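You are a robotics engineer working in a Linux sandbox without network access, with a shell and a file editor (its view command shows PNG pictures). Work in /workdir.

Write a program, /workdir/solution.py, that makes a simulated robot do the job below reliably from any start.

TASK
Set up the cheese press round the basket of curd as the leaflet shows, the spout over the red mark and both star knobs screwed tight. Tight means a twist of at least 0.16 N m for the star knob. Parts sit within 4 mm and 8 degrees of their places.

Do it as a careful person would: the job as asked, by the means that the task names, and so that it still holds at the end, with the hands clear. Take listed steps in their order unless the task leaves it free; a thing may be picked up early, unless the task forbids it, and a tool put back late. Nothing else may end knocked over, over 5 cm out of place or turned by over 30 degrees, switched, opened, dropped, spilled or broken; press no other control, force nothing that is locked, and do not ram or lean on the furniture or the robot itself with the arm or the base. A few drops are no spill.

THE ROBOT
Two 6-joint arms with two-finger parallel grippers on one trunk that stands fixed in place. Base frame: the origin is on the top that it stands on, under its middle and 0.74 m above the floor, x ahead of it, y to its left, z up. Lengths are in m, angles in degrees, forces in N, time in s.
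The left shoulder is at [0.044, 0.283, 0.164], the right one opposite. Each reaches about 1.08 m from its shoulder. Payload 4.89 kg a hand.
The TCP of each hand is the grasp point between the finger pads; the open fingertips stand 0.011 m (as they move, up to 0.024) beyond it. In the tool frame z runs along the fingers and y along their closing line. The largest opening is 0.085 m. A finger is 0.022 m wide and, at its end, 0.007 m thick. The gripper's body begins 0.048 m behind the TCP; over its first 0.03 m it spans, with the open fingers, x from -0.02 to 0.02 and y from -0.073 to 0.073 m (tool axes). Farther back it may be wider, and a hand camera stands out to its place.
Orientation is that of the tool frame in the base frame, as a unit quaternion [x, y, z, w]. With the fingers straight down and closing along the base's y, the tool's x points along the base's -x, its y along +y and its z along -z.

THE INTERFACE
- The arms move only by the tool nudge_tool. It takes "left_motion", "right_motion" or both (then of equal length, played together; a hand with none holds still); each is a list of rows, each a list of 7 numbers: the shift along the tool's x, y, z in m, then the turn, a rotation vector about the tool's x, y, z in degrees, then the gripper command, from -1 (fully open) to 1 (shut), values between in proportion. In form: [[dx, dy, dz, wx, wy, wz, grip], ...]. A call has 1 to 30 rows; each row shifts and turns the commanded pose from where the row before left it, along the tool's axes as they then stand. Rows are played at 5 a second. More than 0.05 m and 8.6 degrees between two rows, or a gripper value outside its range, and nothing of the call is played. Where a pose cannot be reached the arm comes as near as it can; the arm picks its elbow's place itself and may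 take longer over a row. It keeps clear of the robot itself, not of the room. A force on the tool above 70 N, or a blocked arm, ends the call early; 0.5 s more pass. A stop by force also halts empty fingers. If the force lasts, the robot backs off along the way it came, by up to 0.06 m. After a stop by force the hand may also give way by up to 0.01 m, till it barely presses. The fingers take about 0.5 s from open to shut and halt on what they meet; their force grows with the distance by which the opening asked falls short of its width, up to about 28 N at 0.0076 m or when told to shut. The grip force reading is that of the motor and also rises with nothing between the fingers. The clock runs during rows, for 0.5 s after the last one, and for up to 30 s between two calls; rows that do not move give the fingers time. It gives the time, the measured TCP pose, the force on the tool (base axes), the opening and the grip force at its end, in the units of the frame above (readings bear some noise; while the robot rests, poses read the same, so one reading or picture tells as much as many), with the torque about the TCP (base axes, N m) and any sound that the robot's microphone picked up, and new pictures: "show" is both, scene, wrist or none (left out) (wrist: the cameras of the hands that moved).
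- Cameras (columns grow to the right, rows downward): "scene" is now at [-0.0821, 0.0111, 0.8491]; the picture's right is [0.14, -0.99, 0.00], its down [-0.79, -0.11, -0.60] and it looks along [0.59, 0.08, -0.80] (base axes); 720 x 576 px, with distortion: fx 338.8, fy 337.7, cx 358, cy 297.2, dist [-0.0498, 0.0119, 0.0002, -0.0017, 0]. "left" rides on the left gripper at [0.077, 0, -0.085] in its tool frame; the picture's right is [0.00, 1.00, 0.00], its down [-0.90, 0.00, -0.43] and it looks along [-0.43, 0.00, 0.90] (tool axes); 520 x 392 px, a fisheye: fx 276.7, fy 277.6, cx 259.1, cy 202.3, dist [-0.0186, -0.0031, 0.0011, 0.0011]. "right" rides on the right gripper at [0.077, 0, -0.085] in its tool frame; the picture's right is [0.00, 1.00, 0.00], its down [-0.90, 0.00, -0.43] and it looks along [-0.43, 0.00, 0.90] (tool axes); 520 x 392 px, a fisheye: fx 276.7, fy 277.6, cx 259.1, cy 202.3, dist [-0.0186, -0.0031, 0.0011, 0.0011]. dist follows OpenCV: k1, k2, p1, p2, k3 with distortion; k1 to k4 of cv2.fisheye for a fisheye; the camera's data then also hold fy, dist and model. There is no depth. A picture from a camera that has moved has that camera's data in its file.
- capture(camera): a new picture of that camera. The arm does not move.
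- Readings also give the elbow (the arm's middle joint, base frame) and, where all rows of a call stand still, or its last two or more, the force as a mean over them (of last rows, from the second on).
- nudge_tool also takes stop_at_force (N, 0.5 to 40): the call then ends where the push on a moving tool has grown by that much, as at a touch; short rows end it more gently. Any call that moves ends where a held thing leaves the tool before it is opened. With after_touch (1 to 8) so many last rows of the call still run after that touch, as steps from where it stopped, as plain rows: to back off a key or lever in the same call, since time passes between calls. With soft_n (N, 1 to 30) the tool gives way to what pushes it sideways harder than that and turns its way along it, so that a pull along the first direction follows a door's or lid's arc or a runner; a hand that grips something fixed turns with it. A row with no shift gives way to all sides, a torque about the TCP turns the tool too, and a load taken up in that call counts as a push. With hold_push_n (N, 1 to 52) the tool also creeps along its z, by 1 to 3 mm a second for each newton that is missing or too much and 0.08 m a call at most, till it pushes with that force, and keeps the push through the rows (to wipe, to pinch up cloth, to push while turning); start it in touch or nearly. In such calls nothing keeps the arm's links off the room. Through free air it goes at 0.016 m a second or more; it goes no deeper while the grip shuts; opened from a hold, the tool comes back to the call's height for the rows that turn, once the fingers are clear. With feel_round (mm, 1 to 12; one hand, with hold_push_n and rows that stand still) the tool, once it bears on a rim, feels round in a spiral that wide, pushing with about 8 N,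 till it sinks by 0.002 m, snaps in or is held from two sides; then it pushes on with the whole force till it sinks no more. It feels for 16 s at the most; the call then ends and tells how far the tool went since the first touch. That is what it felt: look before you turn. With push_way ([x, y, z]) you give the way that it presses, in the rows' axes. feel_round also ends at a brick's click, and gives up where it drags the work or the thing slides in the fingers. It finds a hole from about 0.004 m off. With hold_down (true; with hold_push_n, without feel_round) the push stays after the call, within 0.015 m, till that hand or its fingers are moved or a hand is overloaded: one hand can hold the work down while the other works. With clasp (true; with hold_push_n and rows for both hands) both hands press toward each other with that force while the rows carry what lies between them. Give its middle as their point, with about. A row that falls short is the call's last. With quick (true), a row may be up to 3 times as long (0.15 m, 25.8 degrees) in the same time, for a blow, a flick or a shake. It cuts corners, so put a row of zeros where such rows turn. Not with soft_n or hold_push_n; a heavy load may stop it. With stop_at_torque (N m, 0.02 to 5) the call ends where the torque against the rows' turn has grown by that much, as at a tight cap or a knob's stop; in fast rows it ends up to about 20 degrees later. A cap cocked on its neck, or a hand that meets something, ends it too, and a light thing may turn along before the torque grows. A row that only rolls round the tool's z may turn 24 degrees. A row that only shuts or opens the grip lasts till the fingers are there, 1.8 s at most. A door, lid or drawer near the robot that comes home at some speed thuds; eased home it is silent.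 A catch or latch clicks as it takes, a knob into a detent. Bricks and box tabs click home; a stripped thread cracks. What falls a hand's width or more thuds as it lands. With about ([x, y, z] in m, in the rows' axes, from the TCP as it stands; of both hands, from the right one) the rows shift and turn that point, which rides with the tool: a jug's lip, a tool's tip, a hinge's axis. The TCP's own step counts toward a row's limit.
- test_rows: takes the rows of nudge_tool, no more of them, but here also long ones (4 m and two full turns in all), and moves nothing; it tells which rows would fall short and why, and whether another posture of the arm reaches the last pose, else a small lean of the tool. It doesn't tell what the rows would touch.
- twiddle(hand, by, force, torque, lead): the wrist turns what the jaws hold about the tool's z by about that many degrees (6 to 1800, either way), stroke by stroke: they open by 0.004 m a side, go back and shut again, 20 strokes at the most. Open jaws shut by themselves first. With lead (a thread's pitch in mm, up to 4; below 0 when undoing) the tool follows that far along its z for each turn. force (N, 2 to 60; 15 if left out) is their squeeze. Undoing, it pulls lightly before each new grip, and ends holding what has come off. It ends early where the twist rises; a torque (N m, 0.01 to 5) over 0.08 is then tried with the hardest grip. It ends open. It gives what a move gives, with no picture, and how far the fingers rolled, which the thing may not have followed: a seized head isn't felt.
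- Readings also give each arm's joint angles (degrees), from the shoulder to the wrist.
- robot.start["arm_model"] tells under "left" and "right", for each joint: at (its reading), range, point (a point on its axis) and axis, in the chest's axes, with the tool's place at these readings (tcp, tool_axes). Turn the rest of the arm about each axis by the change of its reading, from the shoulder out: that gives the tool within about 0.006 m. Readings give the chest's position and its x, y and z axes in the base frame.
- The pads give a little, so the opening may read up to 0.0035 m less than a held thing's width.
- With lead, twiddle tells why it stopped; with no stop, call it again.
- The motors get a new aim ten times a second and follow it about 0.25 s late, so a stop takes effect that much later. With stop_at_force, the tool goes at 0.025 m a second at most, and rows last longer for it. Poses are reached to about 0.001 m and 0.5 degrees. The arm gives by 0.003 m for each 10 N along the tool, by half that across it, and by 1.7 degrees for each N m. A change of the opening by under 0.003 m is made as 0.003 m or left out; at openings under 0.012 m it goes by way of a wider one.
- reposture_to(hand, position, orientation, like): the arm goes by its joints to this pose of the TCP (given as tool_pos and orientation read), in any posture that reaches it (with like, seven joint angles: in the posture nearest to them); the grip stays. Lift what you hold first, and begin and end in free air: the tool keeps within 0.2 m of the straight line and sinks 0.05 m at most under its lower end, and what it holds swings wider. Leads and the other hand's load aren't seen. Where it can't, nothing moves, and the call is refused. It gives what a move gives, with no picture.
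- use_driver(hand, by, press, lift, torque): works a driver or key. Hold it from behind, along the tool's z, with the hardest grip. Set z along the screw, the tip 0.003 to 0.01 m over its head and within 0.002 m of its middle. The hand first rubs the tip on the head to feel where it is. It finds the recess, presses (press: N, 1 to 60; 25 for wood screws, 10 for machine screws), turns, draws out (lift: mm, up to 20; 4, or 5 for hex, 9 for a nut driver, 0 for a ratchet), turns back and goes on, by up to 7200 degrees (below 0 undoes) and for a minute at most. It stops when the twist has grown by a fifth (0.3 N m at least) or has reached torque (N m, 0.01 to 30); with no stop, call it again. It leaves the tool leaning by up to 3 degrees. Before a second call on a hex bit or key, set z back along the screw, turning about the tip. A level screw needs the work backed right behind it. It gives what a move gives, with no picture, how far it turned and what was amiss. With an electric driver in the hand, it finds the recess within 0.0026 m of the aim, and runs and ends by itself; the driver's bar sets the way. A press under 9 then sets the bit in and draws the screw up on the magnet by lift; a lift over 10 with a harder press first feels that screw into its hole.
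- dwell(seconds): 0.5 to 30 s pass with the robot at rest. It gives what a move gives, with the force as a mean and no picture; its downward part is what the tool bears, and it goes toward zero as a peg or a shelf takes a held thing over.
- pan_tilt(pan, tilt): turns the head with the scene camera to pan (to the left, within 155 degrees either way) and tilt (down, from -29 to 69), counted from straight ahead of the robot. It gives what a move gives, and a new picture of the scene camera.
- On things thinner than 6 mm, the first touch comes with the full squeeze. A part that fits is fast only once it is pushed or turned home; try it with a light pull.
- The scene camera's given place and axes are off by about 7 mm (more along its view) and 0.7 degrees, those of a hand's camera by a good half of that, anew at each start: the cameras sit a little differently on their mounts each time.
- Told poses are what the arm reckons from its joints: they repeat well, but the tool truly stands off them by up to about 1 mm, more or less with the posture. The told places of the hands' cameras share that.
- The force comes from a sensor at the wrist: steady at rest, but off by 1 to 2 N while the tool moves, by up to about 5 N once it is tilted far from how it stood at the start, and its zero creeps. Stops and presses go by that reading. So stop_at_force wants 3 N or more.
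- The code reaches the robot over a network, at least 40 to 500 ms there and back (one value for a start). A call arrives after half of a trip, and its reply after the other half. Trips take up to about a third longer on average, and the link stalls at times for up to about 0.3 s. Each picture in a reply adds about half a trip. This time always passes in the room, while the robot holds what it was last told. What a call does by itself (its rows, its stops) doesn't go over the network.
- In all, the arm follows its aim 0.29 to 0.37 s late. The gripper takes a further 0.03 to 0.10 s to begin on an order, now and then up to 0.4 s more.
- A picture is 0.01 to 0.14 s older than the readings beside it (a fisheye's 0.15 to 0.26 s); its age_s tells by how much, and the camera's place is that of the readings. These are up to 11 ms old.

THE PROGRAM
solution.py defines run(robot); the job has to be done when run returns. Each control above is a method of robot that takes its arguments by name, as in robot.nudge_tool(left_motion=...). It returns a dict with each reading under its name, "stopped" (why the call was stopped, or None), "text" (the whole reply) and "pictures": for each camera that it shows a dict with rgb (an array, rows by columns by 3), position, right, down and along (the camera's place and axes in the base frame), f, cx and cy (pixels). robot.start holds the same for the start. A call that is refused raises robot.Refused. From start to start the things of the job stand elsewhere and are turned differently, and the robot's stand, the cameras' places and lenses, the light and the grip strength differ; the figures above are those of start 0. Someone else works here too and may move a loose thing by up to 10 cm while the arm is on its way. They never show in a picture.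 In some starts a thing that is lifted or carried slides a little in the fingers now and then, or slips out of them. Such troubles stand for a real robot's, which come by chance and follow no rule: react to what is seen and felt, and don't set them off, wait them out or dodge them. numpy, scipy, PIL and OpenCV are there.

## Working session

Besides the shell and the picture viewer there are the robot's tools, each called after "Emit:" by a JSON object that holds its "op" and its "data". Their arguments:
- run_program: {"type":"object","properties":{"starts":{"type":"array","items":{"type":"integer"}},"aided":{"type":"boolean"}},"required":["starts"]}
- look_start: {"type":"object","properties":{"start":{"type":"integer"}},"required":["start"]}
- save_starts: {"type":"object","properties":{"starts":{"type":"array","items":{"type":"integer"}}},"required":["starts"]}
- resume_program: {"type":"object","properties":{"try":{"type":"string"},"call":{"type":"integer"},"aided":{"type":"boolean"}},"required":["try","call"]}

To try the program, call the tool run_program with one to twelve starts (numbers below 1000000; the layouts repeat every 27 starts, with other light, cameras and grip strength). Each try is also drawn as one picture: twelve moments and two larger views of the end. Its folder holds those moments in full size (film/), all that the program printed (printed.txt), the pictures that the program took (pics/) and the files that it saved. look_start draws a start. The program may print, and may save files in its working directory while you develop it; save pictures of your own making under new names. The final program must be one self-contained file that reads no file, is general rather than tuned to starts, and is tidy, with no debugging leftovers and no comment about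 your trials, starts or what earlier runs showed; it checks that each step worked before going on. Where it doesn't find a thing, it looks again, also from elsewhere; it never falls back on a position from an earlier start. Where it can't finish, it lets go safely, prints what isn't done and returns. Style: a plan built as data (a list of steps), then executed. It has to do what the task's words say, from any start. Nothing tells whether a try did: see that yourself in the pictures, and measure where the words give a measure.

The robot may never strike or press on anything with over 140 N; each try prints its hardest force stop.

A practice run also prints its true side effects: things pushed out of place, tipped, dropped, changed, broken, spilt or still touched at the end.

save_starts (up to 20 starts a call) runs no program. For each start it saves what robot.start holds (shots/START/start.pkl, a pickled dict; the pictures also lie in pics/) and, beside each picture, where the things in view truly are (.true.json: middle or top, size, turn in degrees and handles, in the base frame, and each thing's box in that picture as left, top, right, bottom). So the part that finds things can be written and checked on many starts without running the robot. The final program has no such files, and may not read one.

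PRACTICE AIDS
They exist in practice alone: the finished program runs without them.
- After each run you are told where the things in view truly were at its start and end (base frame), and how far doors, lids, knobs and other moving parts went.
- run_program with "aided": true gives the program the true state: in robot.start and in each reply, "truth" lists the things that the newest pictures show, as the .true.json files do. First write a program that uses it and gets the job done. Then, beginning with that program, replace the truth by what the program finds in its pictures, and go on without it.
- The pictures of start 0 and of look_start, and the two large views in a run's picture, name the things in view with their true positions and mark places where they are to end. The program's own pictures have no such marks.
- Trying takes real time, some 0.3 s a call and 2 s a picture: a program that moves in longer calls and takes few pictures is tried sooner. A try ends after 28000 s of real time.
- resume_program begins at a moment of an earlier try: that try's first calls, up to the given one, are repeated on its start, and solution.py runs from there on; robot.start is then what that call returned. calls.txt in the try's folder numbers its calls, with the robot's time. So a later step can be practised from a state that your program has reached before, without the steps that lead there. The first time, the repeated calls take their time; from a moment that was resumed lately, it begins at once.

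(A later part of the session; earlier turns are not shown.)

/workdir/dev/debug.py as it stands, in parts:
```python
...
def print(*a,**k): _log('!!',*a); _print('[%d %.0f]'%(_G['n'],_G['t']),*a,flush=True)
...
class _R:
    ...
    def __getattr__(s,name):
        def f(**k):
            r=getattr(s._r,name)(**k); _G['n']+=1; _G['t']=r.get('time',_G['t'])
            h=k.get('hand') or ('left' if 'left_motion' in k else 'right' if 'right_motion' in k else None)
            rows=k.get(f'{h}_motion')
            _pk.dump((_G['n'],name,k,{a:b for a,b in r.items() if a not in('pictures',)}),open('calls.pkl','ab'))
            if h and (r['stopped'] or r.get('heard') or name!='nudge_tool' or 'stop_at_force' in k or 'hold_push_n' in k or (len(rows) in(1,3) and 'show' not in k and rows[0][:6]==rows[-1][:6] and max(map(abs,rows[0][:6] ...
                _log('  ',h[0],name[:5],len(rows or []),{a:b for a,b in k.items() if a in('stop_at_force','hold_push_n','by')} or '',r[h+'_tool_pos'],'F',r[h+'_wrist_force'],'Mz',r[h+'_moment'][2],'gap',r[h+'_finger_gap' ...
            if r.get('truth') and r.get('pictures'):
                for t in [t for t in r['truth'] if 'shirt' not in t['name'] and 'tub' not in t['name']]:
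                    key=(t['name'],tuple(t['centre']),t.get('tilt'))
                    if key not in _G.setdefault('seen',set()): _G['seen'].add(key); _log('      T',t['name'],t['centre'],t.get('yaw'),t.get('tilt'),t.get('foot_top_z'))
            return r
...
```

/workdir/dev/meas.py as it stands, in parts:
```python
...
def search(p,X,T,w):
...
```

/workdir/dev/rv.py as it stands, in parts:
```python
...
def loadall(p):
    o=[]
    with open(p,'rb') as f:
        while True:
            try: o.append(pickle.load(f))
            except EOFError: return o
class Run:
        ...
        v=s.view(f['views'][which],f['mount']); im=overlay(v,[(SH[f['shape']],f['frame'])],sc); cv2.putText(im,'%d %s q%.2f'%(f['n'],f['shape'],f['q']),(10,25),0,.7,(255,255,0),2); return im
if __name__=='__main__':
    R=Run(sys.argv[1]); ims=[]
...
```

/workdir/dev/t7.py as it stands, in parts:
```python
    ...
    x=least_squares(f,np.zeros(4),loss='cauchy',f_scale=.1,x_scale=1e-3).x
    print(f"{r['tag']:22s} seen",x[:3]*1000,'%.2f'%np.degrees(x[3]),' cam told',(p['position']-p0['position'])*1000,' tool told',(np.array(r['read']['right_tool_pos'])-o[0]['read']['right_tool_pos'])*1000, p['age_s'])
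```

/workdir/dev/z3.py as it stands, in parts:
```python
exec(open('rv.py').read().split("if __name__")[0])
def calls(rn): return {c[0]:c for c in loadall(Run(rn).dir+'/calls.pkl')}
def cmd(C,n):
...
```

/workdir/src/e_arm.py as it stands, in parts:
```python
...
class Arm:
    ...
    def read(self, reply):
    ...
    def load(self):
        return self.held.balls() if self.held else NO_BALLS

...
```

```bash
cd /workdir; mkdir -p keep; cp -r src keep/src_022; cd runs; grep -vE "settle|  T " 022_start7/log.txt | sed -n '14,75p' | cut -c1-170; grep "T whey" 022_start7/log.txt | cut -c1-100
```

```text
[16 34]     find cross bar ['(0.2352,-0.2958,0.0239,y48.5,t0.0)q0.47 s1.00']
[16 34]     find thrust collar ['(0.1818,-0.1464,0.0160,y0.0,t0.0)q1.00 s1.00', '(0.1289,-0.1000,0.0160,y0.1,t0.0)q1.00 s1.00']
[16 34]     find star knob ['(-0.1067,0.0114,0.0160,y33.3,t0.0)q0.54 s1.00']
[16 34]    loose basket(64,-171,16) collar(182,-146,16) collar(129,-100,16) pan(178,-302,16)
[18 40]     find pressing disc ['(0.0698,-0.1706,0.0160,y-0.3,t0.0)q0.62 s1.00', '(0.1729,-0.2954,0.0160,y-0.2,t0.0)q0.59 s0.67', '(0.2810,-0.0652,-0.0000,y0.2,t0.0)q0.46
[18 40]     find pressing block ['(0.0263,-0.1914,0.0160,y-0.1,t0.0)q0.46 s1.00']
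[18 40]     find cross bar ['(-0.0391,0.0356,0.0159,y1.1,t0.0)q0.55 s1.00', '(0.0599,-0.2632,0.0240,y138.7,t0.0)q0.46 s1.00']
[18 40]     find star knob ['(0.0208,-0.0228,0.0160,y32.8,t0.0)q0.50 s1.00', '(0.1431,0.1008,0.0160,y13.4,t0.0)q0.48 s1.00']
[18 40]    loose basket(64,-171,16) collar(182,-146,16) collar(129,-100,16) pan(178,-302,16)
[20 49]     find pressing disc ['(0.6004,0.0895,0.0160,y0.1,t0.0)q1.00 s1.00', '(0.7925,0.3026,0.0160,y0.0,t0.0)q0.46 s1.00', '(0.6008,0.1738,0.0160,y-0.1,t0.0)q0.46 s1.0
[20 49]     find pressing block ['(0.5350,0.1648,0.0160,y0.2,t0.0)q0.96 s1.00']
[20 49]     find cross bar ['(0.6428,0.2392,0.0240,y131.1,t0.0)q1.00 s0.79', '(0.6251,0.1578,0.0240,y132.1,t0.0)q0.50 s1.00']
[20 49]     find star knob ['(0.5091,0.2543,0.0160,y41.2,t0.0)q1.00 s1.00', '(0.4566,0.2085,0.0160,y40.7,t0.0)q0.98 s1.00']
[20 49]    loose basket(64,-171,16) collar(182,-146,16) collar(129,-100,16) pan(178,-302,16) disc(600,89,16) bar(643,239,24) knob(509,254,16) knob(457,208,16) block(535,1
[20 49] > carry_out make room for the arms
[20 49] > carry_out whey pan into the recess, its spout over the red mark
[20 49] > take right whey pan (0.1846,-0.2426,0.0522,y-6.6,t0.0) lean 0 spin -90 score 0.045
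[21 53]    r nudge 1  [0.5732, 0.1343, 0.279] F [-0.3, -0.2, -0.1] Mz 0.0 gap 0.0225   
[23 60]    loose basket(64,-171,16) collar(182,-146,16) collar(129,-100,16) pan(178,-302,16) disc(600,89,16) bar(643,239,24) knob(509,254,16) knob(457,208,16) block(535,1
[23 60]     fit whey pan 1 (0.1781,-0.3020,0.0164,y48.6,t0.0) d [0.4 0.5 0.2] q0.95 s1.00  
[25 62]     fit whey pan 2 (0.1781,-0.3020,0.0164,y48.7,t0.0) d [0.1 0.  0.4] q0.93 s0.93  
[25 62]     fit whey pan 2 (0.1759,-0.3086,0.0002,y52.3,t0.0) d [ 3.  -3.7  0.2] q0.38 s0.94  
[25 62]     fit whey pan 2 (0.1782,-0.3020,0.0167,y48.7,t0.0) d [0.1 0.1 0.3] q0.93 s0.93  
[25 62]     fit whey pan 2 (0.1782,-0.3020,0.0166,y48.7,t0.0) d [0.  0.  0.2] q0.92 s0.93  
[27 66]    r nudge 9 {'stop_at_force': 4.0} [0.1846, -0.2418, 0.0601] F [0.2, 0.0, 0.1] Mz 0.02 gap 0.0225   
[28 67]     fit whey pan 1 (0.1781,-0.3021,0.0164,y48.7,t0.0) d [-0.1 -0.1 -0.1] q0.81 s0.78  
[29 68]    r nudge 1  [0.1847, -0.242, 0.062] F [-1.4, 0.1, 5.5] Mz 0.0 gap 0.0   
[30 70]    r nudge 1  [0.1847, -0.242, 0.0619] F [-0.3, -0.1, -0.1] Mz 0.01 gap 0.0219   
[31 71] !! whey pan into the recess, its spout over the red mark: the fingers did not close well on the whey pan
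[31 71] > take right whey pan (0.1847,-0.2422,0.0524,y-6.3,t0.0) lean 0 spin -90 score 0.045
[32 72]    r nudge 1  [0.1844, -0.2424, 0.1049] F [0.0, 0.2, -0.3] Mz -0.01 gap 0.0219   
[34 74]    loose basket(64,-171,16) collar(182,-146,16) collar(129,-100,16) pan(178,-302,16) disc(600,89,16) bar(643,239,24) knob(509,254,16) knob(457,208,16) block(535,1
[34 74]     fit whey pan 1 (0.1770,-0.3093,0.0165,y47.8,t0.0) d [-1.1 -7.2  0.1] q0.96 s1.00  
[36 76]     fit whey pan 2 (0.1770,-0.3092,0.0164,y47.8,t0.0) d [0.1 0.2 0.4] q0.94 s0.93  
[36 76]     fit whey pan 2 (0.1748,-0.3159,0.0002,y51.5,t0.0) d [ 3.1 -3.2  0.2] q0.35 s0.94  
[36 76]     fit whey pan 2 (0.1770,-0.3091,0.0167,y47.8,t0.0) d [0.1 0.1 0.3] q0.94 s0.93  
[36 76]     fit whey pan 2 (0.1770,-0.3092,0.0166,y47.8,t0.0) d [0.  0.  0.2] q0.94 s0.93  
[38 80]    r nudge 9 {'stop_at_force': 4.0} [0.1847, -0.2494, 0.0649] F [-0.2, 0.3, -0.1] Mz 0.01 gap 0.0219   
[39 81]     fit whey pan 1 (0.1767,-0.3093,0.0166,y48.0,t0.0) d [-0.3 -0.1  0.2] q0.87 s0.79  
[40 82]    r nudge 1  [0.1847, -0.2494, 0.0649] F [-0.2, 0.0, 0.1] Mz 0.01 gap 0.0   
[41 83]    r nudge 1  [0.1847, -0.2494, 0.0649] F [-0.3, -0.2, -0.1] Mz 0.02 gap 0.0219   
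[42 84] !! whey pan into the recess, its spout over the red mark: the fingers did not close well on the whey pan
[42 84] > take right whey pan (0.2354,-0.2957,0.0524,y103.0,t0.0) lean 0 spin -90 score 0.031
[43 85]    r nudge 1  [0.1849, -0.2492, 0.1095] F [-0.4, 0.0, -0.7] Mz -0.02 gap 0.0219   
[46 95]    loose basket(64,-171,16) collar(182,-146,16) collar(129,-100,16) pan(177,-309,16) disc(600,89,16) bar(643,239,24) knob(509,254,16) knob(457,208,16) block(535,1
[46 95]     fit whey pan 1 (0.1774,-0.3091,0.0163,y47.8,t0.0) d [ 0.7  0.2 -0.1] q0.95 s1.00  
[48 97]     fit whey pan 2 (0.1773,-0.3093,0.0162,y47.7,t0.0) d [-0.  -0.1  0.2] q0.96 s0.93  
[48 97]     fit whey pan 2 (0.1710,-0.3123,0.0002,y44.6,t0.0) d [-3.5  2.5  0.2] q0.39 s0.93  
[48 97]     fit whey pan 2 (0.1773,-0.3093,0.0164,y47.7,t0.0) d [0.  0.  0.2] q0.97 s0.93  
[48 97]     fit whey pan 2 (0.1773,-0.3093,0.0163,y47.7,t0.0) d [0.  0.  0.1] q0.96 s0.93  
[50 101]    r nudge 9 {'stop_at_force': 4.0} [0.2366, -0.296, 0.0623] F [-0.2, 0.2, 0.4] Mz 0.01 gap 0.0219   
[51 102]     fit whey pan 1 (0.1775,-0.3092,0.0164,y47.7,t0.0) d [0.2 0.  0.2] q0.91 s0.79  
[52 103]    r nudge 1  [0.2365, -0.296, 0.0623] F [0.0, 0.0, 0.2] Mz 0.02 gap 0.0   
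[53 104]    r nudge 1  [0.2366, -0.296, 0.0623] F [-0.4, -0.1, 0.1] Mz 0.0 gap 0.0219   
[54 105] !! whey pan into the recess, its spout over the red mark: the fingers did not close well on the whey pan
[54 105] > take right whey pan (0.2363,-0.2960,0.0522,y102.7,t0.0) lean 0 spin -90 score 0.031
[55 106]    r nudge 1  [0.2361, -0.2959, 0.1067] F [0.0, 0.0, -0.5] Mz -0.01 gap 0.0219   
[57 108]    loose basket(64,-171,16) collar(182,-146,16) collar(129,-100,16) pan(178,-309,16) disc(600,89,16) bar(643,239,24) knob(509,254,16) knob(457,208,16) block(535,
[57 108]     fit whey pan 1 (0.1777,-0.3092,0.0163,y47.8,t0.0) d [ 0.2 -0.   0.1] q0.99 s1.00  
[59 111]     fit whey pan 2 (0.1775,-0.3093,0.0162,y47.8,t0.0) d [-0.2  0.   0.2] q0.96 s0.93  
[59 111]     fit whey pan 2 (0.1721,-0.3117,0.0001,y44.6,t0.0) d [-2.7  3.2  0.1] q0.33 s0.94  
[59 111]     fit whey pan 2 (0.1775,-0.3093,0.0164,y47.8,t0.0) d [0.1 0.  0.2] q0.96 s0.93  
[1 0]       T whey pan [0.188, -0.29, 0.027] 139.0 0 [0.016, 0.038]
[34 74]       T whey pan [0.187, -0.298, 0.027] 138.0 0 [0.016, 0.038]
[68 123]       T whey pan [0.188, -0.298, 0.027] 138.0 0 [0.016, 0.038]
[79 137]       T whey pan [0.2, -0.296, 0.027] 140.0 0 [0.016, 0.038]
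[94 173]       T whey pan [0.202, -0.296, 0.027] 140.0 0 [0.016, 0.038]
[105 193]       T whey pan [0.214, -0.107, 0.044] 8.0 2 [0.03, 0.058]
```

```bash
cd /workdir/runs; for s in 0 2 4 5 6 8 9 11 12 25; do python3 - $s <<'E'
import sys,re
s=sys.argv[1]; L=open(f'022_start{s}/log.txt').read().split('\n')
i=next(k for k,l in enumerate(L) if 'first star knob screwed' in l); out=[]
for l in L[i:]:
    if 'carry_out' in l: out.append('|')
    m=re.search(r'twidd.*\] F.*gap \S+ (.*)',l)
    if m: out.append('tw:'+m[1].replace('the twist at the wrist rose to the torque asked for','ROSE').strip())
    m=re.search(r'nudge 3 .*Mz (\S+) gap (0.03\S+)',l)
    if m: out.append(m[1])
print(s,' '.join(out))
E
done; ls 022_start2; tail -5 022_start2/printed.txt
```

```text
0 | tw:900.0 tw:900.0 tw:ROSE  17.0 | tw:900.0 tw:900.0 tw:ROSE  30.0 | 0.0 0.11 0.15 0.15 0.18 0.21 0.24 0.26 | 0.02 0.12 0.15 0.19 0.21 0.2 0.24 0.25 0.31 | |
2 | tw:900.0 tw:890.0 tw:ROSE  43.0 | tw:900.0 tw:900.0 tw:ROSE  39.0 | 0.01 0.11 0.11 0.15 0.15 0.18 0.21 0.24 0.25 0.27 | 0.06 0.11 0.17 0.17 0.22 0.25 0.26 | |
4 | tw:900.0 tw:900.0 tw:ROSE  30.0 | tw:900.0 tw:900.0 tw:ROSE  30.0 | -0.02 0.11 0.16 0.18 0.2 0.19 0.22 0.26 0.25 0.31 | 0.0 0.13 0.16 0.17 0.21 0.24 0.25 0.27 | |
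5 | tw:900.0 tw:900.0 tw:ROSE  8.0 | tw:900.0 tw:900.0 tw:ROSE  30.0 | 0.05 0.12 0.16 0.19 0.2 0.23 0.25 | 0.0 0.14 0.16 0.15 0.19 0.18 0.24 0.26 | |
6 | tw:900.0 tw:890.0 tw:ROSE  38.0 | tw:900.0 tw:900.0 tw:ROSE  30.0 | 0.02 0.14 0.17 0.18 0.22 0.24 0.26 | 0.01 0.13 0.16 0.18 0.21 0.23 0.26 | |
8 | tw:900.0 tw:900.0 tw:ROSE  37.0 | tw:900.0 tw:900.0 tw:ROSE  7.0 | -0.01 0.14 0.17 0.19 0.23 0.22 0.25 0.29 | 0.02 0.13 0.15 0.19 0.21 0.22 0.19 0.25 0.29 | |
9 | tw:890.0 tw:900.0 tw:ROSE  38.0 | tw:890.0 tw:900.0 tw:ROSE  30.0 | -0.01 0.1 0.12 0.14 0.18 0.19 0.23 0.25 0.21 0.28 | -0.04 0.1 0.14 0.14 0.17 0.21 0.23 0.25 | |
11 | tw:900.0 tw:900.0 tw:ROSE  39.0 | tw:900.0 tw:900.0 tw:ROSE  38.0 | -0.01 0.13 0.14 0.19 0.19 0.23 0.22 0.27 | 0.05 0.15 0.18 0.21 0.22 0.22 0.23 0.26 | |
12 | tw:900.0 tw:721.0 tw:ROSE  171.0 | tw:900.0 tw:890.0 tw:ROSE  30.0 | -0.02 0.09 0.18 0.17 0.19 0.24 0.26 | 0.02 0.17 0.16 0.22 0.2 0.24 0.25 0.27 | |
25 | tw:900.0 tw:900.0 tw:ROSE  10.0 | tw:900.0 tw:900.0 tw:ROSE  30.0 | 0.03 0.12 0.13 0.18 0.19 0.22 0.2 0.25 0.27 | 0.07 0.17 0.18 0.19 0.22 0.22 0.24 0.28 | |
calls.pkl
calls.txt
film
film.png
fits.pkl
log.txt
pics
printed.txt
solution.py
states.pkl
views.pkl
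[288 819] The press is set up.
[288 819] real 1316 cpu 19
```

```bash
cd /workdir/dev; cat > w2.py <<'E'
exec(open('rv.py').read().split("if __name__")[0])
R=Run('22.7'); C={c[0]:c for c in loadall(R.dir+'/calls.pkl')}
for n in (26,27,38,50,61,72): 
    c=C[n]; print(n,c[3]['right_tool_pos'],c[3]['right_joint angles'],c[3]['text'][:260].replace('\n',' '))
E
python3 w2.py; cd ../runs; grep -vE "settle|  T |fit|find|loose" 022_start7/log.txt | sed -n '24,60p' | cut -c1-170
```

```text
26 [0.1846, -0.2421, 0.0872] [17.0, -43.7, 0.0, 154.9, 111.1, 90.1, -156.4] time: 63.4 left_tool_pos: [0.049, 0.1206, 0.6002] left_orientation: [0.542, 0.84, -0.002, -0.002] left_wrist_force: [0.0, 0.0, 0.2] left_moment: [-0.01, -0.02, -0.01] left_finger_gap: 0.0852 left_grip_force: 0.1 left_joint angles: [65.3, -15.9, 0.0, 62.4, 46.4
27 [0.1846, -0.2418, 0.0601] [16.4, -40.5, 0.0, 158.7, 118.2, 89.6, -157.1] time: 65.8 left_tool_pos: [0.049, 0.1206, 0.6002] left_orientation: [0.542, 0.84, -0.002, -0.002] left_wrist_force: [0.1, -0.4, 0.2] left_moment: [0.05, -0.02, -0.02] left_finger_gap: 0.0852 left_grip_force: 0.0 left_joint angles: [65.3, -15.9, 0.0, 62.4, 46.4
38 [0.1847, -0.2494, 0.0649] [14.2, -43.8, 0.0, 158.6, 115.1, 89.8, -158.6] time: 79.8 left_tool_pos: [0.049, 0.1206, 0.6002] left_orientation: [0.542, 0.84, -0.002, -0.002] left_wrist_force: [-0.4, -0.1, 0.4] left_moment: [0.01, -0.09, 0.0] left_finger_gap: 0.0852 left_grip_force: 0.0 left_joint angles: [65.3, -15.9, 0.0, 62.4, 46.4,
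50 [0.2366, -0.296, 0.0623] [-3.4, -41.0, 0.0, 158.4, 117.2, 89.9, 73.9] time: 100.6 left_tool_pos: [0.049, 0.1206, 0.6002] left_orientation: [0.542, 0.84, -0.002, -0.002] left_wrist_force: [-0.3, -0.1, 0.4] left_moment: [0.0, -0.07, 0.0] left_finger_gap: 0.0852 left_grip_force: 0.1 left_joint angles: [65.3, -15.9, 0.0, 62.4, 46.4,
61 [0.2364, -0.296, 0.06] [-2.8, -40.1, 0.0, 158.5, 118.3, 90.4, 74.5] time: 114.4 left_tool_pos: [0.049, 0.1206, 0.6002] left_orientation: [0.542, 0.84, -0.002, -0.002] left_wrist_force: [-0.6, -0.5, 0.4] left_moment: [0.06, -0.12, 0.01] left_finger_gap: 0.0852 left_grip_force: 0.1 left_joint angles: [65.3, -15.9, 0.0, 62.4, 46.
72 [0.2373, -0.2956, 0.0598] [-3.3, -39.9, 0.0, 158.5, 118.2, 89.9, 73.5] time: 128.8 left_tool_pos: [0.049, 0.1206, 0.6002] left_orientation: [0.542, 0.84, -0.002, -0.002] left_wrist_force: [-0.2, 0.3, 0.3] left_moment: [-0.05, -0.06, 0.0] left_finger_gap: 0.0852 left_grip_force: 0.0 left_joint angles: [65.3, -15.9, 0.0, 62.4, 46.4
[61 114]    r nudge 9 {'stop_at_force': 4.0} [0.2364, -0.296, 0.06] F [0.0, 0.1, 0.1] Mz 0.01 gap 0.0219   
[63 117]    r nudge 1  [0.2365, -0.2961, 0.0619] F [-1.2, -0.2, 5.7] Mz -0.01 gap 0.0   
[64 118]    r nudge 1  [0.2365, -0.2961, 0.0619] F [-0.2, -0.2, -0.6] Mz 0.0 gap 0.0219   
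[65 120] !! whey pan into the recess, its spout over the red mark: the fingers did not close well on the whey pan
[65 120] > take right whey pan (0.2361,-0.2957,0.0522,y102.7,t0.0) lean 0 spin -90 score 0.031
[66 121]    r nudge 1  [0.2366, -0.2961, 0.1052] F [-0.1, 0.2, -0.4] Mz 0.0 gap 0.0219   
[72 129]    r nudge 9 {'stop_at_force': 4.0} [0.2373, -0.2956, 0.0598] F [-0.2, -0.3, 0.1] Mz 0.0 gap 0.0219   
[74 131]    r nudge 1  [0.2371, -0.2954, 0.0619] F [-1.4, 0.9, 6.0] Mz -0.02 gap 0.0   
[75 133]    r nudge 1  [0.237, -0.2954, 0.0621] F [-0.5, -0.2, 0.3] Mz 0.0 gap 0.0219   
[76 134] !! whey pan into the recess, its spout over the red mark: the fingers did not close well on the whey pan
[76 134] > take right whey pan (0.2369,-0.2960,0.0522,y103.2,t0.0) lean 0 spin -90 score 0.031
[77 135]    r nudge 1  [0.2365, -0.2951, 0.1053] F [0.1, -0.1, -0.6] Mz -0.02 gap 0.0219   
[83 144]    r nudge 9 {'stop_at_force': 4.0} [0.249, -0.2931, 0.0525] F [-0.1, 0.2, 0.2] Mz 0.01 gap 0.0219   
[85 146]    r nudge 1  [0.249, -0.2931, 0.0525] F [-0.7, -0.2, 2.1] Mz 0.03 gap 0.0045   
[86 148] > insert right whey pan (0.2492,-0.2933,0.0523,y104.3,t0.0) lean 0 spin -90 score 0.031 
[86 148] > put_back right whey pan (0.2492,-0.2933,0.0523,y104.3,t0.0) lean 0 spin -90 score 0.031
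[88 160]    r nudge 25 {'stop_at_force': 4.0} [0.2492, -0.2931, 0.0527] F [-0.1, 0.1, 0.0] Mz 0.01 gap 0.0045   
[89 161]    r nudge 1  [0.2495, -0.2931, 0.0517] F [0.0, -0.2, 0.3] Mz 0.0 gap 0.0219   
[90 163] > take right whey pan (0.1967,-0.2482,0.0523,y-5.7,t0.0) lean 0 spin -90 score 0.041
[91 164]    r nudge 1  [0.2488, -0.2931, 0.0966] F [-0.1, 0.1, -0.4] Mz -0.02 gap 0.0219   
[98 179]    r nudge 9 {'stop_at_force': 4.0} [0.1973, -0.2479, 0.0592] F [-0.2, -0.3, 0.3] Mz 0.01 gap 0.0219   
[100 181]    r nudge 1  [0.1972, -0.2478, 0.0592] F [-0.9, -0.4, 1.7] Mz 0.03 gap 0.0045   
[101 183] > insert right whey pan (0.1967,-0.2481,0.0523,y-5.0,t0.0) lean 0 spin -90 score 0.041 
[102 189]    r nudge 30  [0.2807, -0.1289, 0.2924] F [-0.3, -0.3, 0.1] Mz -0.01 gap 0.0 stopped in row 28 (right hand): the held thing left the tool; the commanded pose i
[102 189] > put_back right whey pan (0.1967,-0.2481,0.0523,y-5.0,t0.0) lean 0 spin -90 score 0.041
[103 191] !! whey pan into the recess, its spout over the red mark: the right arm did not arrive (stopped in row 28 (right hand): the held thing left the tool; the comman
[167 361] !! whey pan into the recess, its spout over the red mark: no whey pan, no thrust collar is to be seen
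[236 547] !! whey pan into the recess, its spout over the red mark: no whey pan, no thrust collar is to be seen
[304 730] !! whey pan into the recess, its spout over the red mark: no whey pan, no thrust collar is to be seen
[304 730] > carry_out leaflet back in its place
[304 730] > slide_leaflet (0.1665,0.2234,0.0000,y44.8,t0.0)
[304 730] > carry_out hands clear
[305 734]    parked right (0.3438,-0.1383,0.4504,y-154.9,t0.3) [ 25.2 -13.2  86.1  72.7  89.9   0.1]
[305 734] !! Not done: whey pan into the recess, its spout over the red mark; curd basket onto the pan; pressing disc into the basket; pressing block over the disc's peg;
[305 734] !! real 962 cpu 61
```

View /workdir/runs/022_start7/film.png

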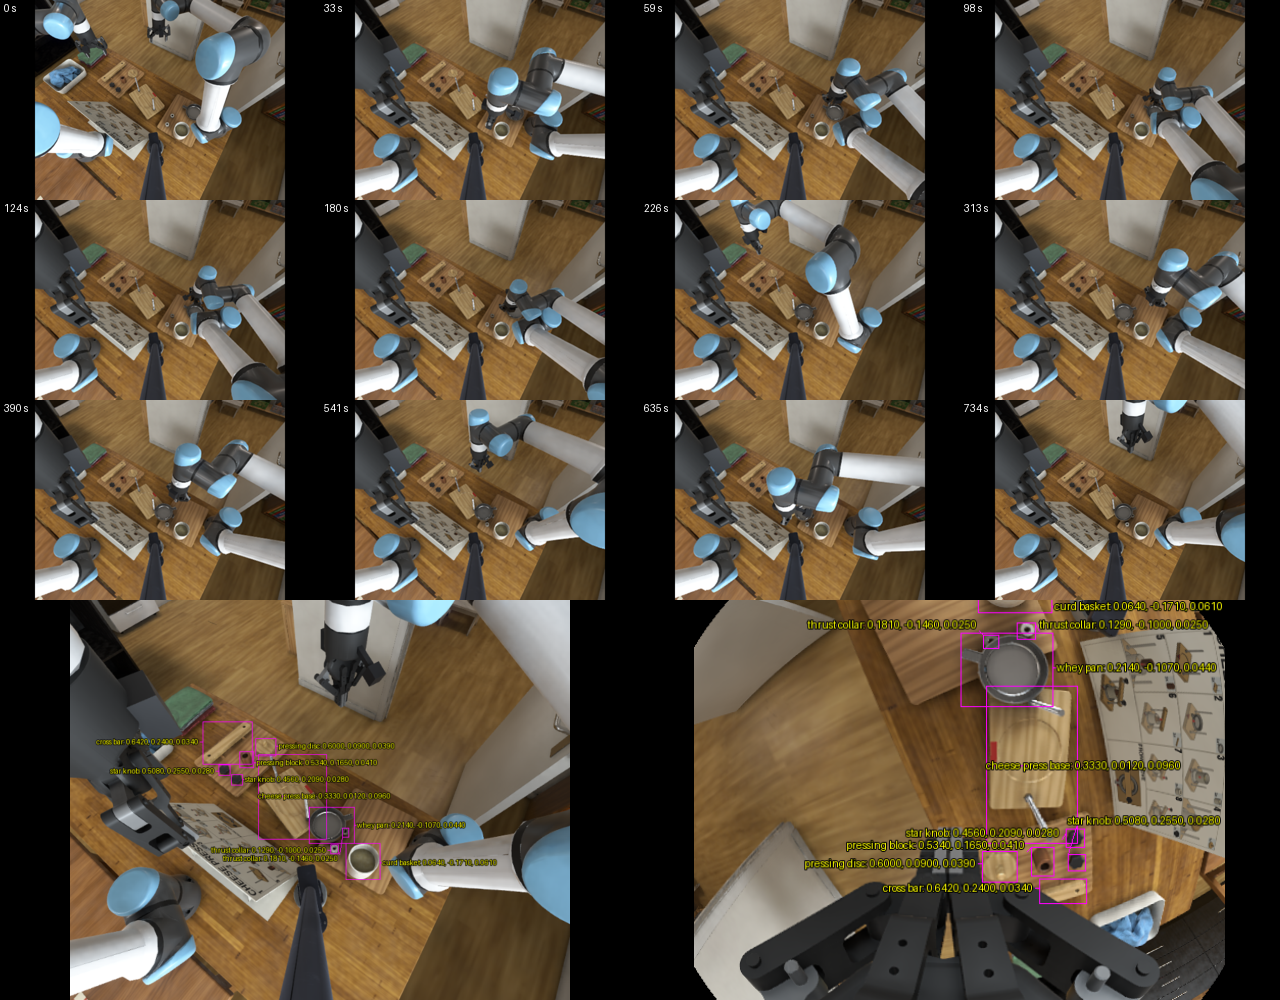

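```bash
cd /workdir/dev; cat > drops.py <<'E'
exec(open('rv.py').read().split("if __name__")[0])
import re
for d in sorted(sum((glob.glob('/workdir/runs/%03d_start*'%int(a)) for a in sys.argv[1:]),[])):
    C=loadall(d+'/calls.pkl'); L=open(d+'/log.txt').read()
    takes=[(int(m[1]),m[2],m[3]) for m in re.finditer(r'\[(\d+) \d+\] > take (\w+) (\w+ \w+)',L)]
    for i,(n,name,k,r) in enumerate(C):
        if 'left the tool' in (r['stopped'] or ''):
            _,h,part=[t for t in takes if t[0]<n][-1]
            j=max(j for j in range(i) if C[j][1]=='nudge_tool' and C[j][2].get(h+'_motion',[[0]*7])[0][6]==1 and C[j-1][2].get(h+'_motion',[[0]*7])[0][6]<1)
            p0=np.array(C[j][3][h+'_tool_pos']); p=np.array(r[h+'_tool_pos'])
            before=min((t for c in C[j-6:j] for t in c[3].get('truth') or [] if t['name']==part),key=lambda t:np.linalg.norm(t['centre']-p0))
            others=[t['centre'] for c in C[:j] for t in c[3].get('truth') or [] if t['name']==part and np.linalg.norm(np.subtract(t['centre'],before['centre']))>.03] if part in('thrust collar','star knob') else []
            after=next((t for c in C[i+1:] for t in c[3].get('truth') or [] if t['name']==part and not any(np.linalg.norm(np.subtract(t['centre'],o))<.004 for o in others[-3:])),None)
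            print(d.split('/')[-1],n,part,'dt %.1f'%(r['time']-C[j][3]['time']),'tool moved',(p-p0).round(3),'->',after and (np.subtract(after['centre'],before['centre']).round(3),'tilt',after['tilt'],after['foot_top_z']))
E
python3 drops.py 22; python3 - <<'E'
import pickle
f=open('/workdir/runs/022_start1/calls.pkl','rb')
while True:
    c=pickle.load(f)
    if c[0] in(109,110): print({k:v for k,v in c[3].items() if k not in('truth','text') and not k.startswith(('left','chest'))})
    if c[0]>110 and c[3].get('truth'):
        print([t for t in c[3]['truth'] if 'block' in t['name']]); break
E
```

```text
022_start0 150 cross bar dt 1.4 tool moved [-0.001  0.     0.032] -> (array([0.  , 0.01, 0.  ]), 'tilt', 0, [0.024, 0.044])
022_start1 53 curd basket dt 4.2 tool moved [0.066 0.045 0.188] -> (array([-0.01 ,  0.034,  0.   ]), 'tilt', 0, [0.016, 0.106])
022_start1 108 pressing block dt 4.7 tool moved [-0.039 -0.062  0.219] -> (array([-0.257, -0.016, -0.021]), 'tilt', 90, [-0.006, 0.046])
022_start4 31 whey pan dt 2.7 tool moved [0.    0.    0.045] -> (array([0.002, 0.012, 0.   ]), 'tilt', 0, [0.016, 0.038])
022_start4 66 curd basket dt 1.8 tool moved [-0.     0.     0.045] -> (array([-0.001,  0.003,  0.   ]), 'tilt', 0, [0.016, 0.106])
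022_start4 101 pressing disc dt 4.3 tool moved [-0.036 -0.021  0.213] -> (array([0., 0., 0.]), 'tilt', 0, [0.016, 0.062])
022_start7 102 whey pan dt 8.1 tool moved [0.084 0.119 0.233] -> (array([0.012, 0.189, 0.017]), 'tilt', 2, [0.03, 0.058])
022_start9 113 cross bar dt 1.7 tool moved [-0.     0.     0.033] -> (array([0., 0., 0.]), 'tilt', 0, [0.024, 0.044])
{'stopped': None, 'time': 241.7, 'right_tool_pos': [0.5361, 0.1312, 0.3336], 'right_orientation': [-0.03, 1.0, 0.004, 0.001], 'right_wrist_force': [-1.1, -0.3, 0.0], 'right_moment': [0.05, -0.14, -0.03], 'right_finger_gap': 0.0, 'right_grip_force': 34.6, 'right_joint angles': [38.5, 32.1, 0.0, 50.4, 82.8, 89.8, 35.1], 'right_elbow': [0.2321, -0.274, 0.5241], "right joints allow a turn about the tool's z of": [140.0, -210.0], 'head pan, tilt': [-3.6, 61.5]}
{'stopped': None, 'time': 243.8, 'right_tool_pos': [0.5363, 0.1314, 0.2807], 'right_orientation': [-0.33, 0.944, 0.001, 0.0], 'right_wrist_force': [-0.1, -0.9, 0.5], 'right_moment': [0.13, -0.03, 0.0], 'right_finger_gap': 0.0, 'right_grip_force': 34.6, 'right_joint angles': [38.6, 31.8, 0.0, 58.6, 90.4, 89.9, 0.1], 'right_elbow': [0.2311, -0.2751, 0.525], "right joints allow a turn about the tool's z of": [170.0, -170.0], 'head pan, tilt': [-3.6, 61.5]}
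[{'name': 'pressing block', 'centre': [0.311, 0.17, 0.02], 'size': [0.04, 0.04, 0.05], 'yaw': -134.0, 'tilt': 90, 'foot_top_z': [-0.003, 0.043]}]
```

View /workdir/runs/022_start1/film.png

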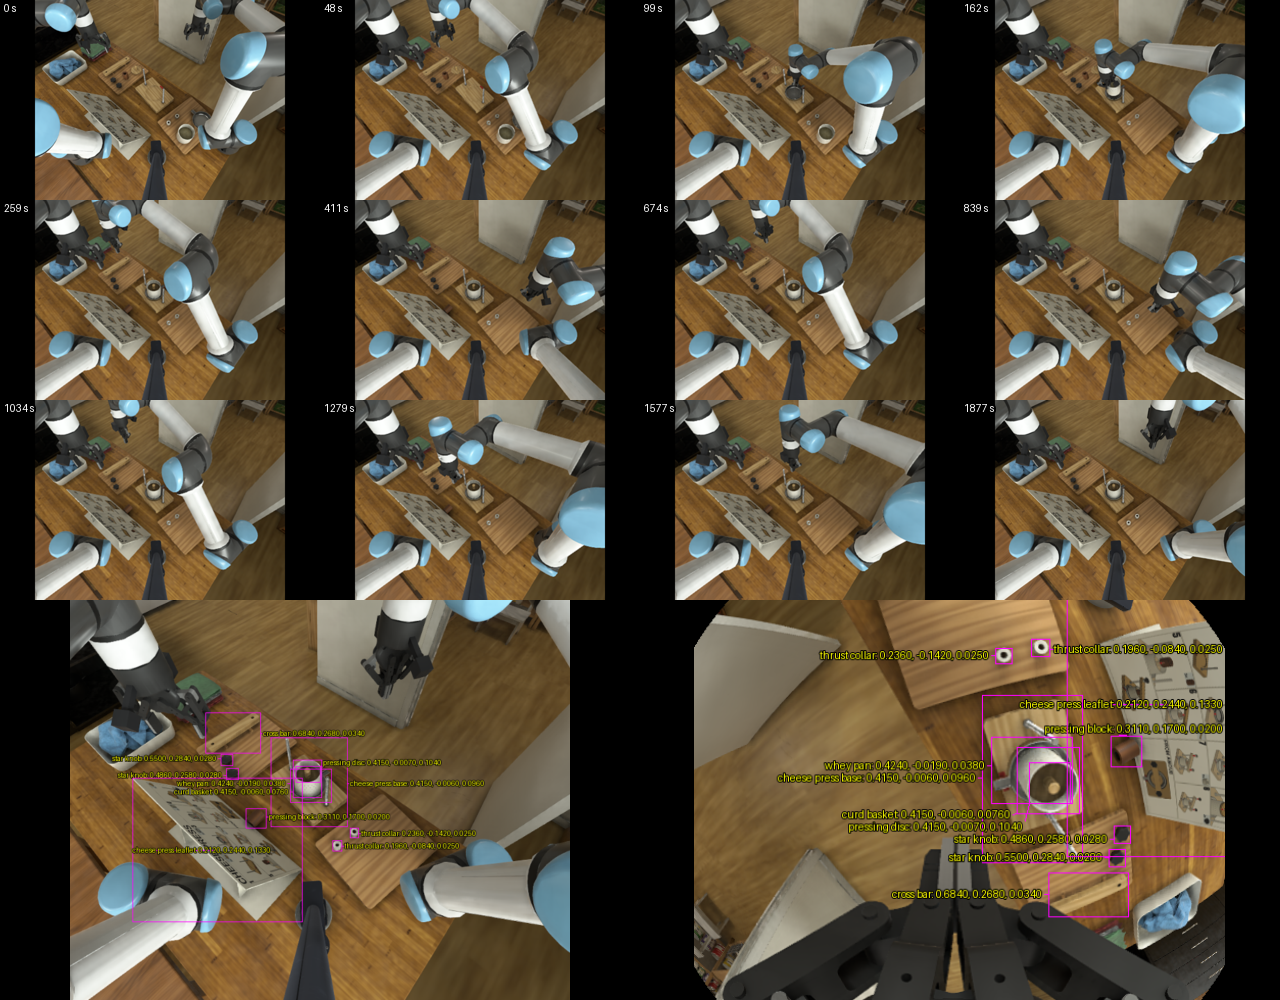

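```bash
cd /workdir/runs; grep -vE "settle|find|loose" 022_start12/log.txt | awk -F'[][ ]' '$2>=21 && $2<=50' | cut -c1-150; echo; grep -E "T (whey|pressing disc)" 022_start5/log.txt 022_start0/log.txt | head -9| cut -c1-120; python3 - <<'E'
import re,glob
for f in sorted(glob.glob('/workdir/runs/022_*/log.txt')):
    L=open(f).read(); out=[]
    for seg in L.split('> insert')[1:]:
        name=seg.split()[2]; seg=re.split(r'> (check_seat|put_back|carry_out)',seg)[0]
        k=len(re.findall("'stop_at_force': 6",seg))
        if k: out.append(f'{name}{k}')
    print(f.split('/')[-2],' '.join(out))
E
```

```text
[21 52]    r nudge 1  [0.557, 0.2391, 0.2792] F [-0.2, -0.7, 0.3] Mz 0.01 gap 0.022   
[23 58]     fit whey pan 1 (0.2043,-0.2690,0.0162,y44.3,t0.0) d [-0.3 -0.2  0. ] q0.97 s1.00  
[25 61]       T whey pan [0.248, -0.21, 0.027] 135.0 0 [0.016, 0.038]
[25 61]     fit whey pan 2 (0.2043,-0.2691,0.0160,y44.3,t0.0) d [0. 0. 0.] q0.53 s0.94  
[25 61]     fit whey pan 2 (0.1948,-0.2749,0.0001,y43.7,t0.0) d [-3.7 -3.1  0.1] q0.23 s0.94 NOSPOUT 
[25 61]     fit whey pan 2 (0.2043,-0.2690,0.0160,y44.3,t0.0) d [0. 0. 0.] q0.53 s0.94  
[25 61]     fit whey pan 2 (0.2043,-0.2691,0.0160,y44.3,t0.0) d [0. 0. 0.] q0.54 s0.94  
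[25 61] !! whey pan into the recess, its spout over the red mark: the whey pan is not where it was
[27 67] > take right whey pan (0.1830,-0.2467,0.0522,y-65.0,t0.0) lean 0 spin -90 score 0.054
[28 69]    r nudge 1  [0.2042, -0.2691, 0.2793] F [0.1, 0.4, -0.3] Mz 0.01 gap 0.022   
[30 74]     fit whey pan 1 (0.2371,-0.2210,0.0163,y45.1,t0.0) d [-0.5  0.2  0.1] q0.96 s1.00  
[32 76]     fit whey pan 2 (0.2371,-0.2211,0.0161,y45.0,t0.0) d [-0.  -0.2  0.1] q0.93 s0.94  
[32 76]     fit whey pan 2 (0.2409,-0.2181,0.0001,y48.4,t0.0) d [ 2.3 -3.4  0.1] q0.34 s0.96  
[32 76]     fit whey pan 2 (0.2371,-0.2211,0.0161,y45.0,t0.0) d [-0. -0.  0.] q0.93 s0.94  
[32 76]     fit whey pan 2 (0.2371,-0.2211,0.0161,y45.0,t0.0) d [-0. -0.  0.] q0.94 s0.94  
[34 80]    r nudge 9 {'stop_at_force': 4.0} [0.1822, -0.2468, 0.0626] F [-0.1, -0.9, 0.1] Mz 0.01 gap 0.022   
[35 81]     fit whey pan 1 (0.2368,-0.2214,0.0159,y45.0,t0.0) d [-0.3 -0.3 -0.1] q0.86 s0.82  
[36 82]    r nudge 1  [0.1822, -0.2468, 0.0626] F [-0.1, -0.6, 0.0] Mz 0.0 gap 0.0   
[37 83]    r nudge 1  [0.1822, -0.2468, 0.0626] F [-0.3, -0.8, 0.1] Mz -0.01 gap 0.022   
[38 85] !! whey pan into the recess, its spout over the red mark: the fingers did not close well on the whey pan
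[38 85] > take right whey pan (0.1774,-0.2319,0.0521,y-80.0,t0.0) lean 0 spin -90 score 0.045
[39 86]    r nudge 1  [0.1825, -0.2466, 0.1076] F [-0.6, -0.1, -0.6] Mz -0.01 gap 0.022   
[41 88]     fit whey pan 1 (0.2374,-0.2212,0.0161,y45.0,t0.0) d [0.6 0.2 0.1] q0.97 s1.00  
[43 91]     fit whey pan 2 (0.2372,-0.2212,0.0159,y44.9,t0.0) d [-0.3 -0.  -0.1] q0.92 s0.94  
[43 91]     fit whey pan 2 (0.2391,-0.2192,0.0002,y46.4,t0.0) d [-1.4 -3.7  0.2] q0.28 s0.96 NOSPOUT 
[43 91]     fit whey pan 2 (0.2372,-0.2212,0.0159,y44.9,t0.0) d [ 0.  0. -0.] q0.93 s0.94  
[43 91]     fit whey pan 2 (0.2372,-0.2212,0.0159,y44.9,t0.0) d [ 0.  0. -0.] q0.92 s0.94  
[45 95]    r nudge 9 {'stop_at_force': 4.0} [0.1774, -0.2316, 0.057] F [-0.4, -0.5, 0.4] Mz -0.01 gap 0.022   
[46 96]     fit whey pan 1 (0.2368,-0.2212,0.0161,y44.9,t0.0) d [-0.4  0.   0.2] q0.87 s0.80  
[47 97]    r nudge 1  [0.1774, -0.2315, 0.057] F [-0.2, -0.5, 0.3] Mz 0.01 gap 0.0043   
[48 99] > insert right whey pan (0.1774,-0.2315,0.0519,y-80.1,t0.0) lean 0 spin -90 score 0.045 
[50 105]       T whey pan [0.383, 0.051, 0.245] 138.0 0 [0.233, 0.257]
[50 105]     fit whey pan 1 (0.3730,0.0398,0.2336,y47.8,t0.2) d [-1.  -0.1 -0.7] q0.83 s0.75  
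[50 105]     fit whey pan 1 (0.3730,0.0398,0.2336,y47.8,t0.2) d [-1.  -0.1  3.3] q0.83 s0.75  
[50 105]     fit whey pan 1 (0.3730,0.0398,0.2336,y47.8,t0.2) d [-1.  -0.1  7.2] q0.83 s0.75  
[50 105]     fit whey pan 1 (0.3730,0.0398,0.2335,y47.8,t0.2) d [-1.  -0.1 11.2] q0.79 s0.75  
[50 105]     fit whey pan 1 (0.3725,0.0397,0.2343,y47.4,t0.2) d [-1.5 -0.2 -0. ] q0.86 s0.74  
[50 105]     fit whey pan 1 (0.3722,0.0394,0.2345,y47.4,t0.4) d [-0.3 -0.3  0.2] q0.86 s0.75  
[50 105]     fit press 1 (0.3749,0.0389,-0.0001,y47.8,t0.0) d [-0.3 -0.1 -0.1] q0.81 s0.57  

022_start5/log.txt:[1 0]       T whey pan [0.214, -0.289, 0.027] 127.0 0 [0.016, 0.038]
022_start5/log.txt:[1 0]       T pressing disc [0.653, 0.112, 0.039] 50.0 0 [0.016, 0.062]
022_start5/log.txt:[25 68]       T whey pan [0.242, -0.236, 0.027] 127.0 0 [0.016, 0.038]
022_start5/log.txt:[39 102]       T whey pan [0.383, 0.013, 0.245] -32.0 1 [0.232, 0.258]
022_start5/log.txt:[43 116]       T whey pan [0.405, 0.016, 0.05] 57.0 0 [0.038, 0.061]
022_start5/log.txt:[49 127]       T whey pan [0.405, 0.018, 0.038] 57.0 0 [0.027, 0.049]
022_start5/log.txt:[82 200]       T pressing disc [0.394, 0.025, 0.258] 132.0 0 [0.235, 0.281]
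022_start5/log.txt:[85 210]       T pressing disc [0.394, 0.026, 0.153] 42.0 0 [0.129, 0.176]
022_start5/log.txt:[90 222]       T pressing disc [0.394, 0.026, 0.104] 42.0 0 [0.081, 0.127]
022_start0 pan3 basket2 disc1 block1 bar1 collar1 collar1 knob1 knob1
022_start1 pan2 basket2 disc1
022_start11 pan2 basket2 disc1 block1 bar1 collar1 collar1 knob3 knob2
022_start12 pan2 basket2 disc1 block1 bar1 collar1 collar1 knob1 knob1
022_start2 pan2 basket2 disc1 block1 bar1 collar1 collar1 knob1 knob1
022_start25 pan2 basket2 disc1 block1 bar1 collar1 collar1 knob1 knob1
022_start4 pan2 basket2 disc1 block1 bar1 collar1 collar1 knob1 knob1
022_start5 pan2 basket2 disc1 block1 bar1 collar1 collar1 knob1 knob1
022_start6 pan2 basket2 disc1 block1 bar1 collar1 collar1 knob1 knob1
022_start7 
022_start8 pan3 basket2 disc1 block1 bar1 collar1 collar4 knob1 knob1
022_start9 pan2 basket2 disc1 block1 bar1 collar1 collar1 knob1 knob1
```

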